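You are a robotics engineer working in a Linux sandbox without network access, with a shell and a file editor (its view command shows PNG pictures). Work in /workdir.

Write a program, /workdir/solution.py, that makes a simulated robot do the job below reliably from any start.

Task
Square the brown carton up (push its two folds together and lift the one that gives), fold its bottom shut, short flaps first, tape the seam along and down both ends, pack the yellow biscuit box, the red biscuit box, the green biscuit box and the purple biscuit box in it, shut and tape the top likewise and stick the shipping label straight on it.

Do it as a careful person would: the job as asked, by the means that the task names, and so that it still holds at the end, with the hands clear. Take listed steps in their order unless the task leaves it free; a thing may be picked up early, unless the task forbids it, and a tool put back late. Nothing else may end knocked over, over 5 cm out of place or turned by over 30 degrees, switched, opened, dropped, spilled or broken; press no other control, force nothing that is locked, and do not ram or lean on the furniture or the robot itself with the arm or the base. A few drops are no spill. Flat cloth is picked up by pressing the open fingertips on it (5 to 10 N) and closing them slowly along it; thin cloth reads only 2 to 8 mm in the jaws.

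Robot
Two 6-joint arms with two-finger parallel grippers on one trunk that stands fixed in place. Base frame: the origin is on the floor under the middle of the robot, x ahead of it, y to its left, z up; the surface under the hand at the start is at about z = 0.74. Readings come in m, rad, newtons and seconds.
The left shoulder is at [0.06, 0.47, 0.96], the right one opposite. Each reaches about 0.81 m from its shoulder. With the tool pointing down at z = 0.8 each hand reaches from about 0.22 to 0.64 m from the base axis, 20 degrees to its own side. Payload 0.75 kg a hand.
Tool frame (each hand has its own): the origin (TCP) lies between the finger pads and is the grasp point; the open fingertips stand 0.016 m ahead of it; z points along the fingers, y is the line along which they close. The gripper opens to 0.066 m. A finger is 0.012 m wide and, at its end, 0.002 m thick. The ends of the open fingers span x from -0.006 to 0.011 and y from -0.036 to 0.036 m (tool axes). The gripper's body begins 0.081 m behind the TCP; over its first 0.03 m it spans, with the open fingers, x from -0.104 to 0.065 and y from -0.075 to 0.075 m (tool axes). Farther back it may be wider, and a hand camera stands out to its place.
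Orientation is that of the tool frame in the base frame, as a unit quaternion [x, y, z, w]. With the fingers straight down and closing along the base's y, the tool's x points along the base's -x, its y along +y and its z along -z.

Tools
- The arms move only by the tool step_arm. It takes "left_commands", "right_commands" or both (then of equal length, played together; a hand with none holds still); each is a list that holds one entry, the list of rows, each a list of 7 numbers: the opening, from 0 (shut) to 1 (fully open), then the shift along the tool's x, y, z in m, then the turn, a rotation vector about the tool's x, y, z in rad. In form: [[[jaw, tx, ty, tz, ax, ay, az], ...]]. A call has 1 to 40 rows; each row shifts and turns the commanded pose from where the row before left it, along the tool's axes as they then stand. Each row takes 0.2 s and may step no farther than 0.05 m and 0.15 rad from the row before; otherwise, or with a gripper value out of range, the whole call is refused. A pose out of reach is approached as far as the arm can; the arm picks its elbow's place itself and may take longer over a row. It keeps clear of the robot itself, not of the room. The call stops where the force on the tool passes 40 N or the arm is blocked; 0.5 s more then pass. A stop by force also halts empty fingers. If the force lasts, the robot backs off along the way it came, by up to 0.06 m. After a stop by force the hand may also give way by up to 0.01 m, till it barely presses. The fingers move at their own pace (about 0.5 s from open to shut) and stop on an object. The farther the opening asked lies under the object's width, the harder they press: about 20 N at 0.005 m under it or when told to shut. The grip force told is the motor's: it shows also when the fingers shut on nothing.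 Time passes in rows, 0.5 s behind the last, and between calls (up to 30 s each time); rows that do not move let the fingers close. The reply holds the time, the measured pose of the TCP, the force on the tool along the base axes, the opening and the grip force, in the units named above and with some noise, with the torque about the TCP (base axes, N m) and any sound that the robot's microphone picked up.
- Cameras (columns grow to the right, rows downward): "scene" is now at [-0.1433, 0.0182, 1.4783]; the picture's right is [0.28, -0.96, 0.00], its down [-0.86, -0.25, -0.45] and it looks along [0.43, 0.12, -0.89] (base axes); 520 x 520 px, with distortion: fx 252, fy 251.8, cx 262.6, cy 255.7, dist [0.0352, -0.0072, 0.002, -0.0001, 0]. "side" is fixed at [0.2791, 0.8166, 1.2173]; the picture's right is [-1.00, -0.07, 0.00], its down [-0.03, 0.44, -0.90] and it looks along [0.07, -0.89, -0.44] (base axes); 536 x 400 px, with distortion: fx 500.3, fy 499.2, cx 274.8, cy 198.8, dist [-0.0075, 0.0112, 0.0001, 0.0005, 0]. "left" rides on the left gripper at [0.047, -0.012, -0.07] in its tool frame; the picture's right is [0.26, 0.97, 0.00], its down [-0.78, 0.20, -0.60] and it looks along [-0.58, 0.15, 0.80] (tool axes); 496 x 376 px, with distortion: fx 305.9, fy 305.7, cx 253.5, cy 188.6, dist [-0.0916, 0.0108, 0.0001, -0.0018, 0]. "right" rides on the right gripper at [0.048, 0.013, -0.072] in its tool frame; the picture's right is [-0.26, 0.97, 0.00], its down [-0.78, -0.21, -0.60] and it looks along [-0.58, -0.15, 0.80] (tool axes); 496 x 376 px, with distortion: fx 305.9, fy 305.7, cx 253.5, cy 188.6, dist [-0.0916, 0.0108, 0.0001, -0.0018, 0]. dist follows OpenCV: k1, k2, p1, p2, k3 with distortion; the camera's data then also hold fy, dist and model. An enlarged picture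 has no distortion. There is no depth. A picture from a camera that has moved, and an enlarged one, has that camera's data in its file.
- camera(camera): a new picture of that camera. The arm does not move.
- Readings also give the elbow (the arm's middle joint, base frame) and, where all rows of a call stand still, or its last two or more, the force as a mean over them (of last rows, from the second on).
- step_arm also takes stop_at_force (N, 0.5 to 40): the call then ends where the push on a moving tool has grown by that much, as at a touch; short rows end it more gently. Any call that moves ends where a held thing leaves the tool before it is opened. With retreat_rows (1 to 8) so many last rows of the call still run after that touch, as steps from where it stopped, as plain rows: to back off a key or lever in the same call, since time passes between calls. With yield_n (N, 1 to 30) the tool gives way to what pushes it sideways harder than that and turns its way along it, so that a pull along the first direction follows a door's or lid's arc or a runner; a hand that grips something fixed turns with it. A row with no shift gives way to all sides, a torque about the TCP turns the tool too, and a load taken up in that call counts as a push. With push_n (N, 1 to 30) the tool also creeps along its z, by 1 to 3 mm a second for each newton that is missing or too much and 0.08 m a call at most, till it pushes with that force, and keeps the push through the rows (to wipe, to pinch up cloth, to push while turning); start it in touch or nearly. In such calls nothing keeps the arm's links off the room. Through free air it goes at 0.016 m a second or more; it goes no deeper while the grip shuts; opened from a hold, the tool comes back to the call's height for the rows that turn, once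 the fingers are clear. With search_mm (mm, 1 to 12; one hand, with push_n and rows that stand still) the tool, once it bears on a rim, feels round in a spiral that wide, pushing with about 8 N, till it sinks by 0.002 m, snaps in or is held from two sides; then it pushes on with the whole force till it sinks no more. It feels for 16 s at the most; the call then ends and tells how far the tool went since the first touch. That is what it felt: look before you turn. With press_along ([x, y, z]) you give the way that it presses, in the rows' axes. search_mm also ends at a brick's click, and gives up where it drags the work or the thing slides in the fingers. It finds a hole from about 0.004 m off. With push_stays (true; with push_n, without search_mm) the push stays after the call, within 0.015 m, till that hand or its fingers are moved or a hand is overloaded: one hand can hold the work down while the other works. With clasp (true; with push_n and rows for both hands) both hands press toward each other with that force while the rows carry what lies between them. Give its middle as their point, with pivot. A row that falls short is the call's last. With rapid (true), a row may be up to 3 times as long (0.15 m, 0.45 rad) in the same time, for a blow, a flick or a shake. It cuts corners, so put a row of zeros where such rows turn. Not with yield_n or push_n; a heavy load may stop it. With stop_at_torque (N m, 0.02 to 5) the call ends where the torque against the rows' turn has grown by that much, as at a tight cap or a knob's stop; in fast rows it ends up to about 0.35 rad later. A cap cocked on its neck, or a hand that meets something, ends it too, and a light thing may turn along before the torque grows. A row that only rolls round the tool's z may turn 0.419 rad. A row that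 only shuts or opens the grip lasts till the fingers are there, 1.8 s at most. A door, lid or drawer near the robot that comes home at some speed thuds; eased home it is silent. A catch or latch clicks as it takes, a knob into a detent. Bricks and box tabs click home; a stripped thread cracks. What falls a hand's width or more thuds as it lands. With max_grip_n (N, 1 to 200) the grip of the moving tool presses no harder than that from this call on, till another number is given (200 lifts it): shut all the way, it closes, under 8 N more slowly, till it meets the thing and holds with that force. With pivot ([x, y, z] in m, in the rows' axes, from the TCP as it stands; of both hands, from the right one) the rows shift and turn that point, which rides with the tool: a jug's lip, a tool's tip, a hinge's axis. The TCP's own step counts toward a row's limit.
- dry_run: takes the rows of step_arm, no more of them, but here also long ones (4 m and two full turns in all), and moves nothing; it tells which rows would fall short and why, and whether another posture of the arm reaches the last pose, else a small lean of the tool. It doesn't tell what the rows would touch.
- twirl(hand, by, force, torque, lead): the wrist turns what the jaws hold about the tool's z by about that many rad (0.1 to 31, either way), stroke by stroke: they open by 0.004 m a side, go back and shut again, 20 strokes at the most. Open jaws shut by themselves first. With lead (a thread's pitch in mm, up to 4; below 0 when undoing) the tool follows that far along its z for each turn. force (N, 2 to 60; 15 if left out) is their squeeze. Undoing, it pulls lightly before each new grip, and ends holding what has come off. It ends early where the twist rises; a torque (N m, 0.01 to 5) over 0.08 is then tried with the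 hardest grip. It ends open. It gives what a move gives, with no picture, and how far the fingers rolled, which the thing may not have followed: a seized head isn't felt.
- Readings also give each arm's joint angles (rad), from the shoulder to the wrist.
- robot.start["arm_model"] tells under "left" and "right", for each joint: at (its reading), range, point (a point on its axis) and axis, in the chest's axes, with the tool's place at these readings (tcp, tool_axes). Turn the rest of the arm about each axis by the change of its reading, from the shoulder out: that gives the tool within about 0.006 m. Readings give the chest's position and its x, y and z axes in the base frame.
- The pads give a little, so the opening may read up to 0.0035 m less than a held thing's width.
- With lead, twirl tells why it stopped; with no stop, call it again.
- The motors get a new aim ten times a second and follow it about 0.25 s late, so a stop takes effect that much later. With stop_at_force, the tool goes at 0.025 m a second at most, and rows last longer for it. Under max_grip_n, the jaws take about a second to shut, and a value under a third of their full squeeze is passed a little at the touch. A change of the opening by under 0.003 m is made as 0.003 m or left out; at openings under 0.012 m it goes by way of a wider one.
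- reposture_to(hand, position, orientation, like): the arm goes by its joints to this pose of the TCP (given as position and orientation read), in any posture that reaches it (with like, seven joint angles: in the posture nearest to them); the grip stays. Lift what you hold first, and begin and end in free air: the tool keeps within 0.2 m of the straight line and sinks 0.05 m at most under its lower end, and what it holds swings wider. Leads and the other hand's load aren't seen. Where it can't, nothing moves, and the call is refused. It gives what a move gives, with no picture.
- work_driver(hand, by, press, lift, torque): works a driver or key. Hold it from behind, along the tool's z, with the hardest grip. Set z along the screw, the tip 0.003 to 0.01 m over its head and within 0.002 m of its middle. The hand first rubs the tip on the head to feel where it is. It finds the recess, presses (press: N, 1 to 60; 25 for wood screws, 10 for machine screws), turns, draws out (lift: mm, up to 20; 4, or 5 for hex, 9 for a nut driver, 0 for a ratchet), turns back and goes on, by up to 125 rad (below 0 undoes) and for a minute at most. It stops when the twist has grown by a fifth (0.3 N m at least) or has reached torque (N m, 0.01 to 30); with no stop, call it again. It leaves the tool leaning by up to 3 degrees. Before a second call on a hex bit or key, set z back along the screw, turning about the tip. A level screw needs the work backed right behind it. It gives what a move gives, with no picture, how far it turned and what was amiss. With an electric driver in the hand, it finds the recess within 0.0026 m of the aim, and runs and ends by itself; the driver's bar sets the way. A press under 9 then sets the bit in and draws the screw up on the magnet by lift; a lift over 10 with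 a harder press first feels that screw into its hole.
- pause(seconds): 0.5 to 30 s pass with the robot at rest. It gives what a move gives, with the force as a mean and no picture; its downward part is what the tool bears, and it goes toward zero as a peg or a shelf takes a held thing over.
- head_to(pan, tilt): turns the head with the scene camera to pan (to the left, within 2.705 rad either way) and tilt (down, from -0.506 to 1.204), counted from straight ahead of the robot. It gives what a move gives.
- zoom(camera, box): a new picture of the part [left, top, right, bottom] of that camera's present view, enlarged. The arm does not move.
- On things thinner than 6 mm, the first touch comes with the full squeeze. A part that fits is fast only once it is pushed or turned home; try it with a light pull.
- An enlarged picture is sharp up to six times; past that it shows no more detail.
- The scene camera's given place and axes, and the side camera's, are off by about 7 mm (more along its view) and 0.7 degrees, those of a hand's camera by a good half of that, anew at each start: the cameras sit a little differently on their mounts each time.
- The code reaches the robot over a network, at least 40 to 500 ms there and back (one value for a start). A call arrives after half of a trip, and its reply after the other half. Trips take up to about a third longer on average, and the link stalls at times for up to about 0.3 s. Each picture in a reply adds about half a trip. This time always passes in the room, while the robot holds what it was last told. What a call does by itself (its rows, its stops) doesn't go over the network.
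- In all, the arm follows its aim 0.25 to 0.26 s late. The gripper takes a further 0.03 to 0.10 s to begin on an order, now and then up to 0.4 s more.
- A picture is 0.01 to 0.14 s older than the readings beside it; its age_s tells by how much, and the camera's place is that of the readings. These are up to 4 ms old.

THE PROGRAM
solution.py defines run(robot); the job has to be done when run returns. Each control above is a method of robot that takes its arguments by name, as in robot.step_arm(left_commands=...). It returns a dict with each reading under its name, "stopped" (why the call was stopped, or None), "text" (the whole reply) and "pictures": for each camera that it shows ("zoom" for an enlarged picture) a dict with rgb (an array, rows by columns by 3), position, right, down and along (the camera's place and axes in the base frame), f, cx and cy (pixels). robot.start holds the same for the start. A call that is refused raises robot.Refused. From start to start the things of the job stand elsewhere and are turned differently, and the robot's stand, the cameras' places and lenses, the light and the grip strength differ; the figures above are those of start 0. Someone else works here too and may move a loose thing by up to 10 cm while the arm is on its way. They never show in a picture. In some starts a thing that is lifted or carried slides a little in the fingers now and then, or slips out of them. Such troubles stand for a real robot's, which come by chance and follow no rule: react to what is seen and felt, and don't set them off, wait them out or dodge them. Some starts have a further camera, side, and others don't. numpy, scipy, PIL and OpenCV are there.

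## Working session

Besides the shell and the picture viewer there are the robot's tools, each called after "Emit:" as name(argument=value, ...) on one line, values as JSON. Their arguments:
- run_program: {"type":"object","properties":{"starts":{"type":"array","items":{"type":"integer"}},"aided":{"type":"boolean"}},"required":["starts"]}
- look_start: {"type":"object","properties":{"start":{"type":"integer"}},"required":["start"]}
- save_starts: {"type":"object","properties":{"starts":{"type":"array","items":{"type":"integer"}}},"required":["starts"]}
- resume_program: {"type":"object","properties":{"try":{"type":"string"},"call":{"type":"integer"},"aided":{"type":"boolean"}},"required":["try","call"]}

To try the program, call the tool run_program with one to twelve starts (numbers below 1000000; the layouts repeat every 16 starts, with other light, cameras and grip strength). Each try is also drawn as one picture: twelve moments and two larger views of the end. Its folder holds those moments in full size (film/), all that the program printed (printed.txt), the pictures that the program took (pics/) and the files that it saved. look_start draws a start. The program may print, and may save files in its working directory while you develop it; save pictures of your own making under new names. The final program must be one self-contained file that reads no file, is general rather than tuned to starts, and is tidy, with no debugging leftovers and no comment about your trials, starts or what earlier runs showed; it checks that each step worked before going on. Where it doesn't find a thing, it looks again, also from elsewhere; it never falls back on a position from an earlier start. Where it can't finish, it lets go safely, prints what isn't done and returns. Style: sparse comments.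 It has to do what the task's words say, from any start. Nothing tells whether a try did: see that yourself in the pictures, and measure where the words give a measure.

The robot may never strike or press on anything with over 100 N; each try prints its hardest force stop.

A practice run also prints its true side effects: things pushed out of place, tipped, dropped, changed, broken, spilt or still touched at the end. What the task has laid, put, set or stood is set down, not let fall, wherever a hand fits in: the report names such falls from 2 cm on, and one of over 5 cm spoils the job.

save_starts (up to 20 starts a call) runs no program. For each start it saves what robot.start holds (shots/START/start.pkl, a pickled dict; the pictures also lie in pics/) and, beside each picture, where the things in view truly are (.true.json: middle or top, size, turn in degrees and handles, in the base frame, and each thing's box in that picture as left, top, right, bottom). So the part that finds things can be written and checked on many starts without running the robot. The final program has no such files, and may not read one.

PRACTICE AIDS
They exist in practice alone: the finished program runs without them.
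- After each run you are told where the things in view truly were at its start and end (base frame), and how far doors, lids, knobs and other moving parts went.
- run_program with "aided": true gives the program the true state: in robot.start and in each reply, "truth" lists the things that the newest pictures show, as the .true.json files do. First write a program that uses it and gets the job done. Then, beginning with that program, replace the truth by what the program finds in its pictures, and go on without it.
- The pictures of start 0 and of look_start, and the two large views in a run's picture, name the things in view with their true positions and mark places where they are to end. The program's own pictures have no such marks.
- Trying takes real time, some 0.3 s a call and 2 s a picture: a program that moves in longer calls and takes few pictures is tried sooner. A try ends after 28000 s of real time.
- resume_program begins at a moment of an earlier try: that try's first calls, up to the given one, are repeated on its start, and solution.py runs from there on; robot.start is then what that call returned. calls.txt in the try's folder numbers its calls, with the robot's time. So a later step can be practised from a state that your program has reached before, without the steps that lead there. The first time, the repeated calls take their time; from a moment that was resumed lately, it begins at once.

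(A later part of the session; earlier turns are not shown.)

```bash
cd /workdir && cat src/core.py
```

```text
import cv2
import numpy as np
from scipy.optimize import least_squares
from scipy.spatial.transform import Rotation as Rot

TABLE = 0.74
TIP = 0.016
HANDS = ("left", "right")
X, Y, Z = np.eye(3)


class Failed(Exception):
    pass


def unit(v):
    v = np.asarray(v, float)
    return v / np.linalg.norm(v)


def turn(axis, deg):
    return Rot.from_rotvec(unit(axis) * np.radians(deg)).as_matrix()


def wrap(deg, period=360.0):
    return (deg + period / 2) % period - period / 2


def frame(R=None, p=(0, 0, 0)):
    T = np.eye(4)
    if R is not None:
        T[:3, :3] = R
    T[:3, 3] = p
    return T


def inv(T):
    return frame(T[:3, :3].T, -T[:3, :3].T @ T[:3, 3])


def at(T, p):
    return np.asarray(p, float) @ T[:3, :3].T + T[:3, 3]


def shifted(T, d):
    return frame(T[:3, :3], T[:3, 3] + d)


def rotvec(R):
    return Rot.from_matrix(R).as_rotvec()


def aim(z, y):
    """Tool axes with the fingers along z, closing along y."""
    z = unit(z)
    y = unit(np.asarray(y, float) - z * (z @ y))
    return np.column_stack([np.cross(y, z), y, z])


def tip_at(p, R, side=0.0):
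    """Tool pose that puts the fingertips at p."""
    return frame(R, np.asarray(p, float) - R @ [0, side, TIP])


def blend(A, B, s):
    R = A[:3, :3] @ Rot.from_rotvec(s * rotvec(A[:3, :3].T @ B[:3, :3])).as_matrix()
    return frame(R, A[:3, 3] + s * (B[:3, 3] - A[:3, 3]))


SHOULDER = {"left": np.array([0.06, 0.47, 0.96]), "right": np.array([0.06, -0.47, 0.96])}
UPPER, FORE, WRIST, CROOK = np.hypot(0.3, 0.06), 0.3, 0.1997, np.arctan2(0.06, 0.3)
STIFFNESS = np.array([85, 250, 220, 65, 130, 10])
LIMITS = np.array([[-3.054, 3.054], [-1.815, 1.221], [0.035, 3.106], [-3.054, 3.054], [-1.832, 2.199], [-3.054, 3.054]])


def postures(hand, T):
    """The sets of six joint angles that give a tool pose, limits aside."""
    s = 1.0 if hand == "right" else -1.0
    w = T[:3, 3] - WRIST * T[:3, 2] - SHOULDER[hand]
    head, r, d = np.arctan2(w[1], w[0]), np.hypot(w[0], w[1]), np.linalg.norm(w)
    if not abs(UPPER - FORE) < d < UPPER + FORE:
        return []
    lean = np.arctan2(r, w[2]) - np.arccos((UPPER ** 2 + d * d - FORE ** 2) / (2 * UPPER * d))
    dip = np.arctan2(UPPER * np.cos(lean) - w[2], r - UPPER * np.sin(lean))
    M = (turn(Z, np.degrees(head)) @ turn(Y, np.degrees(dip) + 90)).T @ T[:3, :3]
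    bend = np.arccos(np.clip(M[2, 2], -1, 1))
    a, b = np.arctan2(M[1, 2], M[0, 2]), np.arctan2(M[2, 1], -M[2, 0])
    options = []
    for roll, pitch, spin in ((a, bend, b), (a + np.pi, -bend, b + np.pi)):
        q = np.array([s * head, lean - CROOK, dip + np.pi / 2 - lean + CROOK, s * roll, pitch, s * spin])
        q[[3, 5]] = wrap(q[[3, 5]], 2 * np.pi)
        options.append(q)
    return options


def joints_for(hand, T, near):
    """The posture for T that follows on from near, or None."""
    options = [near + wrap(q - near, 2 * np.pi) for q in postures(hand, T)]
    return min(options, key=lambda q: np.abs(q - near)[3:].sum(), default=None)


def pose_for(hand, q):
    s = 1.0 if hand == "right" else -1.0
    head, lean, elbow, roll, pitch, spin = np.degrees(q) * [s, 1, 1, s, 1, s]
    upper = turn(Z, head) @ turn(Y, lean)
    fore = upper @ turn(Y, elbow)
    R = fore @ turn(Z, roll) @ turn(Y, pitch) @ turn(Z, spin)
    return frame(R, SHOULDER[hand] + upper @ [0.06, 0, 0.3] + FORE * fore[:, 2] + WRIST * R[:, 2])


def yielding(hand, q, force):
    """How far the joints' aim has to lead for the fingertips to push with this force."""
    tips = [at(pose_for(hand, q + d), [0, 0, TIP]) for d in np.vstack([np.zeros(6), 1e-4 * np.eye(6)])]
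    return (np.array(tips[1:]) - tips[0]) @ force / (1e-4 * STIFFNESS)


def slack(q):
    return -1.0 if q is None else min((q - LIMITS[:, 0]).min(), (LIMITS[:, 1] - q).min())


def between(A, B, step=0.02, swing=0.1):
    n = max(np.linalg.norm(B[:3, 3] - A[:3, 3]) / step, np.linalg.norm(rotvec(A[:3, :3].T @ B[:3, :3])) / swing)
    n = max(1, int(np.ceil(n - 1e-6)))
    return [blend(A, B, (k + 1) / n) for k in range(n)]


def margin(hand, path, q):
    """How far a path stays from the joint limits and a straight wrist, and its last posture."""
    worst = 1.0
    for A, B in zip(path[:1] + path, path):
        for T in between(A, B):
            last, q = q, joints_for(hand, T, q)
            if q is None:
                return -1.0, last
            worst = min(worst, slack(q), abs(q[4]) - 0.12, 0.6 - np.abs(q - last).max())
    return worst, q


def best_posture(hand, path):
    """The posture to begin a path in, and the margin that it keeps."""
    rated = [(margin(hand, path, q)[0], q) for q in postures(hand, path[0])]
    return max(rated, key=lambda r: min(r[0], 0.25) - 0.02 * abs(r[1][3]), default=(-1.0, None))


class View:
    """A picture with its camera."""

    def __init__(self, pic, fix=None):
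        self.rgb = pic["rgb"]
        self.K = np.array([[pic["f"], 0, pic["cx"]], [0, pic.get("fy", pic["f"]), pic["cy"]], [0, 0, 1.0]])
        self.dist = np.array(pic.get("dist", np.zeros(5)), float)
        R = Rot.from_matrix(np.column_stack([pic["right"], pic["down"], pic["along"]])).as_matrix()
        self.told = frame(R, pic["position"])
        self.T = self.told if fix is None else self.told @ fix

    def project(self, P):
        c = at(inv(self.T), P)
        x, y = c[..., 0] / c[..., 2], c[..., 1] / c[..., 2]
        k1, k2, p1, p2 = self.dist[:4]
        r2 = x * x + y * y
        k = 1 + k1 * r2 + k2 * r2 * r2
        u = x * k + 2 * p1 * x * y + p2 * (r2 + 2 * x * x)
        v = y * k + p1 * (r2 + 2 * y * y) + 2 * p2 * x * y
        return np.stack([self.K[0, 0] * u + self.K[0, 2], self.K[1, 1] * v + self.K[1, 2]], -1)

    def rays(self, uv):
        n = cv2.undistortPoints(np.asarray(uv, float).reshape(-1, 1, 2), self.K, self.dist).reshape(-1, 2)
        return np.column_stack([n, np.ones(len(n))]) @ self.T[:3, :3].T

    def on_plane(self, uv, z):
        d = self.rays(uv)
        return self.T[:3, 3] + d * ((z - self.T[2, 3]) / d[:, 2])[:, None]


class Arm:
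    """One arm's aim, and the lead that its command needs to overcome joint friction."""

    def __init__(self, hand, pose, q):
        self.hand, self.jaw = hand, 1.0
        self.band = np.array([[-6, -18, -4, -6, -5, -6], [6, 6, 12, 6, 4, 6]]) * 1e-3
        self.rebase(pose, q)

    def rebase(self, pose, q):
        self.goal = self.cmd = pose
        self.q, self.lead, self.push = q, np.zeros(6), np.zeros(3)

    def command(self, T, q=None, push=None):
        q = joints_for(self.hand, T, self.q) if q is None else q
        self.lead = np.clip(self.lead + 6 * (q - self.q), *self.band)
        self.push = self.push if push is None else push
        lead = self.lead + (yielding(self.hand, q, self.push) if self.push.any() else 0)
        last, self.goal, self.q, self.cmd = self.cmd, T, q, pose_for(self.hand, q + lead)
        D = inv(last) @ self.cmd
        over = max(np.linalg.norm(D[:3, 3]) / 0.0495, np.linalg.norm(rotvec(D[:3, :3])) / 0.1485)
        if over > 1:
            self.cmd = blend(last, self.cmd, 1 / over)
            D = inv(last) @ self.cmd
        return [float(v) for v in (self.jaw, *D[:3, 3], *rotvec(D[:3, :3]))]

    def learn(self, measured, retry):
        miss = wrap(self.q - joints_for(self.hand, measured, self.q), 2 * np.pi)
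        for j, e in enumerate(np.clip(miss, -0.02, 0.02)):
            for side in (0, 1):
                if abs(self.lead[j] - self.band[side, j]) < 5e-4:
                    self.band[side, j] += e * (0.9 if retry else 0.4)
                    self.band[1 - side, j] += 0.25 * e
                    break
            if self.band[1, j] - self.band[0, j] < 0.004:
                self.band[:, j] = self.band[:, j].mean() + np.array([-0.002, 0.002])
            if retry and abs(e) > (0.0012 if j < 3 else 0.003):
                self.lead[j] = self.band[int(e > 0), j]


class Rig:
    """The two arms, commanded by poses in the base frame."""

    def __init__(self, robot):
        self.robot = robot
        self.reply = robot.start
        self.bias = {h: np.zeros(3) for h in HANDS}
        self.room = {"deck": DECK}
        self.arms = {h: Arm(h, self.read(h), self.joints(h)) for h in HANDS}

    def read(self, hand):
        return frame(Rot.from_quat(self.reply[hand + "_orientation"]).as_matrix(), self.reply[hand + "_position"])

    def pose(self, hand):
        return shifted(self.read(hand), self.bias[hand])

    def tip(self, hand):
        return at(self.pose(hand), [0, 0, TIP])

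    def goal(self, hand):
        return shifted(self.arms[hand].goal, self.bias[hand])

    def lag(self, hand):
        return at(self.goal(hand), [0, 0, TIP]) - self.tip(hand)

    def heard(self, sound):
        return any(line.startswith("heard") and sound in line for line in self.reply["text"].split("\n"))

    def pause(self, seconds):
        self.reply = self.robot.pause(seconds=seconds)

    def joints(self, hand):
        return np.delete(np.array(self.reply[hand + "_joint angles"]), 2)

    def force(self, hand):
        return np.array(self.reply[hand + "_ft_force"])

    def opening(self, hand):
        return self.reply[hand + "_opening"]

    def move(self, left=None, right=None, speed=0.2, spin=0.65, jaw=None, push=None, rest=0, **options):
        """Play both hands through their poses together; jaw and push map a hand to its new opening and force."""
        paths = {h: list(np.reshape(p, (-1, 4, 4))) for h, p in zip(HANDS, (left, right)) if p is not None}
        for h, width in (jaw or {}).items():
            self.arms[h].jaw = width
        for h in [*(jaw or {}), *(push or {})]:
            paths.setdefault(h, [self.goal(h)])
        steps = {h: [self.goal(h)] for h in paths}
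        for i in range(max(map(len, paths.values()))):
            ends = {h: (steps[h][-1], p[min(i, len(p) - 1)]) for h, p in paths.items()}
            n = max(max(np.linalg.norm(B[:3, 3] - A[:3, 3]) / min(0.2 * speed, 0.042),
                        np.linalg.norm(rotvec(A[:3, :3].T @ B[:3, :3])) / min(0.2 * spin, 0.135))
                    for A, B in ends.values())
            n = max(1, int(np.ceil(n - 1e-6)))
            for h, (A, B) in ends.items():
                steps[h] += [blend(A, B, (k + 1) / n) for k in range(n)]
        pushes = {h: (self.arms[h].push, np.array((push or {}).get(h, self.arms[h].push), float)) for h in steps}
        rise = max(int(np.linalg.norm(b - a) / 4) + 1 for a, b in pushes.values())
        steps = {h: s[1:] + s[-1:] * (rise + 1 - len(s)) for h, s in steps.items()}
        pushes = {h: list(np.linspace(a, b, len(steps[h]) + 1)[1:]) + [b] * rest for h, (a, b) in pushes.items()}
        steps = {h: [shifted(T, -self.bias[h]) for T in s + s[-1:] * rest] for h, s in steps.items()}
        for h, s in steps.items():
            q = self.arms[h].q
            for T in s:
                q = joints_for(h, T, q)
                if slack(q) < 0:
                    raise Failed(f"the {h} hand cannot reach {np.round(T[:3, 3], 2)}")
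        for first in range(0, len(next(iter(steps.values()))), 40):
            rows = {h + "_commands": [[self.arms[h].command(T, push=f) for T, f in list(zip(s, pushes[h]))[first:first + 40]]]
                    for h, s in steps.items()}
            self.reply = self.robot.step_arm(**rows, **options)
            why = self.halted(steps)
            if why or max(np.linalg.norm(self.lag(h)) for h in steps) > 0.075:
                self.rebase(*(HANDS if self.reply["stopped"] else steps))
                return why or "a hand was held back"
        return None

    def go(self, hand, path=None, **options):
        for name in ("jaw", "push"):
            if name in options:
                options[name] = {hand: options[name]}
        return self.move(**{hand: path}, **options)

    def enter(self, hand, path, load=np.zeros((0, 3))):
        """Through free air to the first pose of a path, in a posture that can follow all of it."""
        path = list(np.reshape(path, (-1, 4, 4)))
        arm = self.arms[hand]
        rated = [(margin(hand, path, q)[0], q) for q in postures(hand, path[0])]
        rated = sorted((r for r in rated if r[0] > 0), key=lambda r: 0.03 * np.abs(r[1] - arm.q).max() - min(r[0], 0.15))
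        if not rated:
            raise Failed(f"the {hand} hand cannot follow its way from {np.round(path[0][:3, 3], 2)}")
        end = joints_for(hand, shifted(path[0], -self.bias[hand]), rated[0][1])
        other = "left" if hand == "right" else "right"
        shape = np.vstack([hand_points(frame(), max(arm.jaw, self.opening(hand) / 0.066)), load])
        for _ in range(3):
            way = free_way(hand, arm.q, end, shape, [*self.room.values(), *hand_blocks(self.pose(other))])
            for first in range(0, len(way), 40):
                rows = [arm.command(pose_for(hand, q), q) for q in way[first:first + 40]]
                self.reply = self.robot.step_arm(**{hand + "_commands": [rows]})
                if self.halted([hand]) or np.abs(self.joints(hand) - arm.q).max() > 0.4:
                    break
            else:
                return
            self.rebase(*(HANDS if self.reply["stopped"] else [hand]))
        raise Failed(f"the {hand} arm did not get to {np.round(path[0][:3, 3], 2)}")

    def halted(self, hands):
        """Why the last call did not end as planned, or None."""
        short = [h for h in hands if f"{h} hand out of reach" in self.reply["text"]]
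        return self.reply["stopped"] or (f"the {short[0]} hand fell short" if short else None)

    def rebase(self, *hands):
        """Make the measured poses the commanded ones, here as on the robot."""
        for h in hands:
            self.arms[h].rebase(self.read(h), self.joints(h))

    def settle(self, *hands, within=0.0012, tries=3):
        """In free air, trim the command until the hands stand where they were aimed."""
        for n in range(tries + 1):
            off = [h for h in hands if np.linalg.norm(self.lag(h)) > within]
            if not off or n == tries:
                break
            for h in off:
                self.arms[h].learn(self.read(h), retry=True)
            self.move(**{h: self.goal(h) for h in off}, rest=1)

    def place(self, left=None, right=None, within=0.0012, **options):
        stopped = self.move(left, right, rest=1, **options)
        if not stopped:
            self.settle(*[h for h, p in zip(HANDS, (left, right)) if p is not None], within=within)
        return stopped
```

```bash
cd /workdir && cat src/room.py && cat src/dev.py && cat src/exp.py && cat tmp/dry.py && cat b.sh L
```

```text
def grid(lo, hi, step=0.012):
    axes = [np.linspace(a, b, 2 + int((b - a) / step)) for a, b in zip(lo, hi)]
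    P = np.stack(np.meshgrid(*axes), -1).reshape(-1, 3)
    return P[(np.isclose(P, lo) | np.isclose(P, hi)).sum(1) >= 1]


def finger_corners(s):
    """Cross-section of the +y finger, shut, at s behind its tip."""
    t = min(s, 0.065)
    return [(x, y, TIP - s) for x in (-0.003 - 0.34 * t, 0.01 + 0.29 * t) for y in (0.087 * t, 0.0015 + 0.36 * t)]


FINGER = np.array([p for s in np.arange(0, 0.091, 0.009) for p in finger_corners(s)])
BODY = np.vstack([grid(*b) for b in (((-0.018, -0.075, -0.101), (0.018, 0.075, -0.076)),
                                     ((0.035, -0.027, -0.097), (0.063, 0.027, -0.072)),
                                     ((-0.112, -0.025, -0.134), (-0.03, 0.025, -0.091)),
                                     ((-0.035, -0.03, -0.23), (0.035, 0.03, -0.101)))])


def hand_points(T, jaw, fingers=True):
    side = FINGER + [0, 0.033 * jaw, 0]
    return at(T, np.vstack([BODY, side, side * [1, -1, 1]]) if fingers else BODY)


class Block:
    """A box-shaped obstacle: its middle as a frame, and its size."""

    def __init__(self, T, size):
        self.T, self.half = T, np.array(size) / 2

    def gap(self, P):
        d = np.abs(at(inv(self.T), P)) - self.half
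        return float((np.linalg.norm(np.maximum(d, 0), axis=1) + np.minimum(d.max(1), 0)).min())

    def points(self):
        return at(self.T, grid(-self.half, self.half))


DECK = Block(frame(None, [-0.13, 0, 0.787]), [0.6, 1.3, 0.092])


def hand_blocks(T):
    return [Block(T @ frame(None, p), size) for p, size in (([0, 0, -0.03], [0.04, 0.09, 0.092]),
                                                             ([-0.025, 0, -0.105], [0.18, 0.15, 0.066]),
                                                             ([0, 0, -0.2], [0.08, 0.08, 0.14]))]


def gap(P, blocks):
    middle = P.mean(0)
    reach = np.linalg.norm(P - middle, axis=1).max() + 0.06
    near = [b.gap(P) for b in blocks if b.gap(middle[None]) < reach]
    return min([0.06, P[:, 2].min() - TABLE] + near)


def sweep(hand, a, b):
    """Postures from a to b, each within one row of the last; only the wrist's pitch moves while it is straight."""
    stops = [a, b]
    if a[4] * b[4] < 0:
        middle = a + (b - a) * np.clip(a[4] / (a[4] - b[4]), 0.3, 0.7)
        stops[1:1] = [np.r_[middle[:4], 0.3 * np.sign(q[4]), middle[5]] for q in (a, b)]
    way = []
    for a, b in zip(stops, stops[1:]):
        poses = [pose_for(hand, q) for q in np.linspace(a, b, 9)]
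        n = 8 * max(max(np.linalg.norm(B[:3, 3] - A[:3, 3]) / 0.038, np.linalg.norm(rotvec(A[:3, :3].T @ B[:3, :3])) / 0.125)
                    for A, B in zip(poses, poses[1:]))
        way += list(np.linspace(a, b, 2 + int(max(n, np.abs(b - a).max() / 0.18)))[1:])
    return way


def free_way(hand, start, end, shape, blocks, spare=0.03):
    """Postures from start to end that keep the hand clear of the blocks, as far as its two ends allow."""
    def clearance(q):
        return gap(at(pose_for(hand, q), shape), blocks)

    def exits(q):
        T = pose_for(hand, q)
        out = np.sign(SHOULDER[hand][1]) * Y
        ways = [[q]]
        for d in (0.07 * Z, -0.07 * T[:3, 2], 0.14 * Z, 0.1 * Z + 0.12 * out, 0.22 * Z + 0.1 * out):
            way = [q]
            for P in between(T, shifted(T, d), 0.035):
                way.append(joints_for(hand, P, way[-1]))
                if slack(way[-1]) < 0.02 or np.abs(way[-1] - way[-2]).max() > 0.5:
                    break
            else:
                ways.append(way)
        aloft = postures(hand, frame(aim(-Z, Y), [0.27, 0.33 * out[1], 1.05]))[0][:3]
        ways += [w + sweep(hand, w[-1], np.r_[aloft, w[-1][3:]]) for w in ways[:4]]
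        return [(w, min(map(clearance, w))) for w in ways]

    enough = min(spare, clearance(start) - 0.002, clearance(end) - 0.002)
    pairs = sorted(((a, b) for a in exits(start) for b in exits(end)), key=lambda p: len(p[0][0]) + len(p[1][0]))
    best = (-1.0, None)
    for (a, gap_a), (b, gap_b) in pairs:
        if min(gap_a, gap_b) > best[0]:
            middle = sweep(hand, a[-1], b[-1])
            gaps = [clearance(q) for q in middle]
            inner = min(gaps[3:-3], default=spare) - spare + enough
            best = max(best, (min(gap_a, gap_b, inner, *gaps), a[1:] + middle + b[-2::-1]), key=lambda r: r[0])
            if best[0] >= enough:
                break
    return best[1]
import json, pickle, os
np.set_printoptions(precision=4, suppress=True, linewidth=200)
_LOG = open("log.txt", "w")
def log(*a):
    print(*a, file=_LOG, flush=True)
def truth(rig, reply=None):
    return {t["name"].replace("brown carton ", "").replace(" biscuit box", ""): t for t in (reply or rig.reply).get("truth", [])}
def state(rig, tag="", hands=HANDS):
    for h in hands:
        P = rig.pose(h); C = rig.goal(h)
        log(f"{tag} t={rig.reply['time_s']} {h[0]} tip", at(P, [0, 0, TIP]), "err mm", np.round(1000 * (P[:3, 3] - C[:3, 3]), 1), "deg", np.round(np.degrees(rotvec(P[:3, :3] @ C[:3, :3].T)), 1), "F", rig.force(h), "o", rig.opening(h), rig.reply[h + "_grip_force"], rig.reply["stopped"] or "")
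    extra = [l for l in rig.reply["text"].split("\n") if not l.startswith(("time_s", "left_", "right_", "chest", "head", "left joints", "right joints", "truth"))]
    if extra: log("   ", extra)
def carton(rig, tag=""):
    t = truth(rig)
    c = t.get("brown carton")
    log(tag, "carton", c and (c["centre"], c["yaw"], c["tilt"]), {k.replace(" flap", "").replace("bottom", "b").replace("top", "t").replace(" ", "_"): v["now"] for k, v in t.items() if "now" in v})
_N = [0]
def snap(rig, tag, P=(0.35, -0.05, 0.8), w=0.22, cams=("scene", "side")):
    from PIL import Image
    for c in cams:
        if c in HANDS:
            r = rig.robot.camera(camera=c); pic = r["pictures"][c]
        else:
            if not hasattr(rig, "_full"): rig._full = {}
            if c not in rig._full:
                try: rig._full[c] = rig.robot.camera(camera=c)["pictures"][c]
                except rig.robot.Refused: continue
            v = View(rig._full[c]); uv = v.project(np.array(P)); H, W = v.rgb.shape[:2]
            s = w * v.K[0, 0] / np.linalg.norm(v.T[:3, 3] - P); sy = min(s * H / W, H / 2); s = sy * W / H
            u0 = np.clip(uv[0] - s, 0, W - 2 * s); v0 = np.clip(uv[1] - sy, 0, H - 2 * sy)
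            r = rig.robot.zoom(camera=c, box=[int(u0), int(v0), int(u0 + 2 * s), int(v0 + 2 * sy)]); pic = r["pictures"]["zoom"]
        Image.fromarray(pic["rgb"]).save(f"s{_N[0]:02d}_{tag}_{c}.png")
        if "truth" in r: rig.reply["truth"] = r["truth"]
    _N[0] += 1
def heard_in(r):
    return " ".join(l for l in r["text"].split("\n") if l.startswith("heard"))
class Counter:
    """Counts calls so that checkpoints can be resumed."""
    def __init__(self, robot, n=0):
        self._r, self.n, self.start, self.Refused = robot, n, robot.start, robot.Refused
    def __getattr__(self, k):
        f = getattr(self._r, k)
        def call(**kw):
            self.n += 1
            r = f(**kw)
            if r.get("stopped"): log(f"   !! call {self.n} {k} stopped:", r["stopped"], heard_in(r))
            if k in ("step_arm", "dry_run"):
                extra = [l for l in r["text"].split("\n") if l.strip() and not l.startswith(("time_s", "left_", "right_", "chest", "head", "left joints", "right joints", "truth", "heard", "stop"))]
                if extra: log(f"   ?? call {self.n}", str(extra)[:400])
            return r
        return call
def mark(rig, name, **extra):
    d = {k: v for k, v in rig.__dict__.items() if k not in ("robot",)}
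    pickle.dump((rig.robot.n, d, extra), open(f"cp_{name}.pkl", "wb"))
    log(f"## checkpoint {name}: call {rig.robot.n}")
def begin(robot, cp=None, cls=None):
    import sys, types
    m = types.ModuleType(Rig.__module__); m.__dict__.update(globals()); sys.modules[Rig.__module__] = m
    rig = (cls or Rig)(Counter(robot))
    extra = {}
    if cp:
        n, d, extra = pickle.load(open("/workdir/runs/" + cp, "rb"))
        rig.__dict__.update(d); rig.robot.n = n
        for a in rig.arms.values(): a.__dict__.setdefault("push", np.zeros(3))
    return rig, extra
def true_box(rig, fresh=True):
    """Box frame (origin middle, x toward the left wall, y toward the back wall, z bottom to top) and wall angle."""
    if fresh:
        r = rig.robot.zoom(camera="scene", box=[130, 130, 390, 390]); rig.reply["truth"] = r["truth"]
    t = truth(rig)
    th = [t[k]["now"] if k != "back wall" else 180 - t[k]["now"] for k in ("right wall", "left wall", "back wall") if k in t]
    th = th[0] if th else 90.0
    c, s = np.cos(np.radians(th)), np.sin(np.radians(th))
    o = np.array([-0.067 * c, 0.067 * s, 0])
    loc = {"left wall": (0.1 - 0.134 * c, 0.134 * s, 0), "right wall": (-0.1, 0, 0), "back wall": (-0.1 - 0.134 * c, 0.134 * s, 0)}
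    for e, sg in (("bottom", -1), ("top", 1)):
        loc.update({f"front {e} flap": (0, -0.0015, sg * 0.0455), f"back {e} flap": (-0.134 * c, 0.134 * s + 0.0015, sg * 0.0455),
                    f"left {e} flap": (0.1015 - 0.067 * c, 0.067 * s, sg * 0.042), f"right {e} flap": (-0.1015 - 0.067 * c, 0.067 * s, sg * 0.042)})
    A, B = [], []
    for k, p in loc.items():
        if k in t: A.append(np.array(p) - o); B.append(t[k]["pivot"])
        if k in t and k.endswith("wall"): A.append(np.array(p) - o - 0.06 * Z); B.append(t[k]["pivot"] + 0.06 * np.array(t[k]["axis"]))
    if "brown carton" in t: A.append(np.array([0, -0.0015, 0]) - o); B.append(t["brown carton"]["centre"])
    A, B = np.array(A), np.array(B); assert len(A) >= 3
    R = Rot.align_vectors(B - B.mean(0), A - A.mean(0))[0].as_matrix()
    return frame(R, B.mean(0) - R @ A.mean(0)), th
def flaps(rig):
    return " ".join(f"{k[0]}{k.split()[1][0]}={v['now']:.0f}" for k, v in sorted(truth(rig).items(), key=lambda kv: kv[0].split()[1:] + [kv[0]]) if k.endswith("flap"))
def short(rig, tag):
    try:
        K, th = true_box(rig, False); b = f"box {K[:3, 3].round(3)} x{K[:3, 0].round(2)} z{K[:3, 2].round(2)} th {th}"
    except Exception: b = "box ?"
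    log(tag, *[rig.tip(h).round(3) for h in HANDS], rig.force("left").round(0), rig.force("right").round(0), b, flaps(rig), rig.reply["stopped"] or "")
def level(K):
    """Frame at the hinge plane: y along the length toward the left, z up."""
    y = K[:3, 0] * np.sign(K[1, 0]); y = unit([y[0], y[1], 0])
    return frame(np.column_stack([np.cross(y, Z), y, Z]), K[:3, 3] + 0.0455 * Z)
def run(robot):
    import warnings; warnings.simplefilter('ignore')
    try:
        go(robot)
    except Exception as e:
        import traceback; log("FAILED", repr(e), [(f.name, f.lineno) for f in traceback.extract_tb(e.__traceback__)[1:]])
def true_gun(rig, fresh=True):
    """Gun frame (origin handle middle), using the tool's y as a hint."""
    if fresh:
        r = rig.robot.zoom(camera="scene", box=[130, 100, 450, 420]); rig.reply["truth"] = r["truth"]
    g = truth(rig)["red tape gun"]; h = np.array(g["handles"][0]); d = np.array(g["centre"]) - h
    y = rig.pose("right")[:3, 1]
    R = Rot.align_vectors([unit(d), y], [unit([0.093, 0.017, 0]), Y], weights=[100, 1])[0].as_matrix()
    return frame(R, h)
def heard(rig):
    return " ".join(l for l in rig.reply["text"].split("\n") if l.startswith("heard"))
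class TrueSight:
    def __init__(self, rig): self.rig = rig
    def fresh(self, box=(200, 190, 340, 330)):
        r = self.rig.robot.zoom(camera="scene", box=list(box)); self.rig.reply["truth"] = r["truth"]; return truth(self.rig)
    def flat_carton(self):
        c = self.fresh()["brown carton"]; return flat(*c["centre"][:2], TABLE, c["yaw"] + 90)
    def tube(self, guess):
        self.fresh(); return shifted(level(true_box(self.rig, False)[0]), -0.0455 * Z)
    def standing(self, guess):
        t = self.fresh()
        try: return level(true_box(self.rig, False)[0])
        except Exception:
            if "inside" not in t: log("   (carton not listed)"); return guess
            return flat(*t["inside"]["top"][:2], guess[2, 3], wrap(t["inside"]["yaw"] + 90, 180))
    def boxes(self):
        return {n: flat(*t["centre"], t["yaw"]) for n, t in self.fresh((150, 110, 400, 360)).items() if n in ("yellow", "red", "green", "purple")}
    def gun(self):
        g = self.fresh((270, 130, 450, 310))["red tape gun"]; return flat(*g["handles"][0], g["yaw"])
    def held_gun(self, guess=None):
        self.fresh((170, 80, 460, 370)); return true_gun(self.rig, False)
class DevJob(Job):
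    C = None; watch = True
    def note(self, tag):
        rig = self.rig; hs = heard(rig); st = rig.reply["stopped"] or ""
        out = [f"{rig.robot.n} {tag}: lag"] + [(1000 * rig.lag(h)).round().astype(int) for h in HANDS] + ["o", *[round(1000 * rig.opening(h), 1) for h in HANDS]]
        if self.watch:
            t = self.sight.fresh()
            try:
                K, th = true_box(rig, False); out += [f"box {K[:3, 3].round(3)} yaw {yaw_of(level(K)):.0f} z{K[:3, 2].round(2)} th {th}", flaps(rig)]
            except Exception: pass
            if "red tape gun" in t and t["red tape gun"]["centre"][2] > 0.78:
                G = true_gun(rig, False); H = inv(rig.pose("right")) @ G
                out += ["psi", round(np.degrees(np.arctan2(H[0, 0], H[2, 0]))), "pry", round(np.degrees(np.arcsin(H[1, 0])))]
                if self.C is not None:
                    D = inv(self.C) @ G
                    out += ["roller", (1000 * at(D, ROLLER)).round().astype(int), "lean", round(np.degrees(np.arctan2(-D[1, 0], -D[2, 0])))]
            if getattr(self, "boxes", False):
                out += [f"{n[0]}{(1000 * at(inv(self.C), b['centre'])).round().astype(int)} {wrap(b['yaw'] - yaw_of(self.C), 180):.0f}/{b['tilt']:.0f}" for n, b in t.items() if n in ("yellow", "red", "green", "purple") and b["centre"][0] < 0.4]
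        log(*out, st, hs)
    def snap(self, tag):
        snap(self.rig, tag, P=self.C[:3, 3], w=0.17, cams=("scene",))
def job_at(robot, cp=None):
    rig, e = begin(robot, cp)
    if not cp: rig.reply = rig.robot.head_to(pan=-0.08, tilt=0.95)
    rig.room.update(start3_room())
    return DevJob(rig, TrueSight(rig)), rig, e
def start3_room():
    return {"board": Block(frame(turn(Y, 15), [0.62, -0.05, TABLE]) @ frame(None, [0.02, 0, 0.17]), [0.04, 0.6, 0.34]), "feeder": Block(flat(0.459, 0.2, 0.7775, 0), [0.145, 0.118, 0.075]), "gun": Block(flat(0.385, -0.327, 0.769, 0), [0.307, 0.125, 0.058])}
def go(robot):
    j, rig, e = job_at(robot, "072_start3/cp_packed.pkl"); G = e["G"]
    C = j.C = flat(0.278, -0.012, 0.8325, 2)
    j.short_flaps(C); j.note("short"); C = j.sight.standing(C); mark(rig, "short", C=C, G=G)
    D = flat(0.31, -0.03, C[2, 3], 30)
    j.long_flaps(C, 40, 86, 45, D); D = j.sight.standing(D); j.note("long"); mark(rig, "long", C=D, G=G)
    rig.room.pop("flap"); rig.room["carton"] = Block(shifted(D, -0.02 * Z), [0.14, 0.206, 0.145])
    j.park("right"); j.press_shut(D); D = j.C = j.sight.standing(D)
    rig.room["carton"] = Block(shifted(D, -0.045 * Z), [0.14, 0.206, 0.095])
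    G = flat(0.305, -0.351, 0.769, -1); j.take_gun(G); mark(rig, "gun", C=D, G=G)
    j.tack(D); mark(rig, "tacked", C=D, G=G)
    j.hold_aside(D); D = j.C = j.sight.standing(D); mark(rig, "aside", C=D, G=G)
    j.strip(D); mark(rig, "cut", C=D, G=G)
    j.return_gun(G)
    rig.go("left", push=np.zeros(3)); rig.go("left", shifted(rig.goal("left"), 0.06 * Z)); j.park()
    j.note("done"); mark(rig, "taped", C=j.sight.standing(D), G=G)
    snap(rig, "taped", P=(0.31, -0.03, 0.83), w=0.16)
# offline dry run of src/exp.py with an ideal robot: python3 tmp/dry.py
exec(open('tmp/ld.py').read())
import re
class FakeSight:
    def __init__(s,rig): s.rig=rig; s.psi=SWING
    def standing(s,g): return g
    def tube(s,g): return g
    def held_gun(s,g=None):
        R = aim([cos(s.psi), 0, sin(s.psi)], Y); return s.rig.pose('right')@inv(frame(R, np.array([GRIP, 0, 0]) - R @ [0.004, 0, 0.012]))
    def flat_carton(s): return flat(0.33,0.002,TABLE,0)
    def boxes(s): return {n:flat(x,y,0.7565,w) for n,(x,y,w) in dict(yellow=(.529,.051,-179),red=(.515,-.021,-1),green=(.515,-.105,1),purple=(.541,-.204,139)).items()}
    def gun(s): return flat(0.29,-0.344,0.769,0)
def job_at(robot,c=None):
    j,rig=fake(); e={}
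    if c:
        n,d,e=cp(c); r=rig.robot; rig.__dict__.update(d); r.s=dict(rig.reply); r.s['stopped']=None
        for a in rig.arms.values(): a.__dict__.setdefault("push", np.zeros(3))
    rig.room.update(start3_room()); j.sight=FakeSight(rig); j.snap=lambda t: None; return j,rig,e
mark=snap=lambda *a,**k: None
exec(open('src/exp.py').read()); go(None); print('dry ok')
#!/bin/bash
# build a practice solution.py from parts
cd /workdir; cat "$@" > solution.py; python3 -c "import ast;ast.parse(open('solution.py').read())"
#!/bin/bash
cd /workdir; CUT=${CUT:-250} ./last.sh "$@" | sed 's/ z\[-\?0\. *-\?0\. *-\?1\. *\]//; s/ th 8[6-9][0-9.]*//; s/ [lr]t=-\?0//g; s/  */ /g'
```

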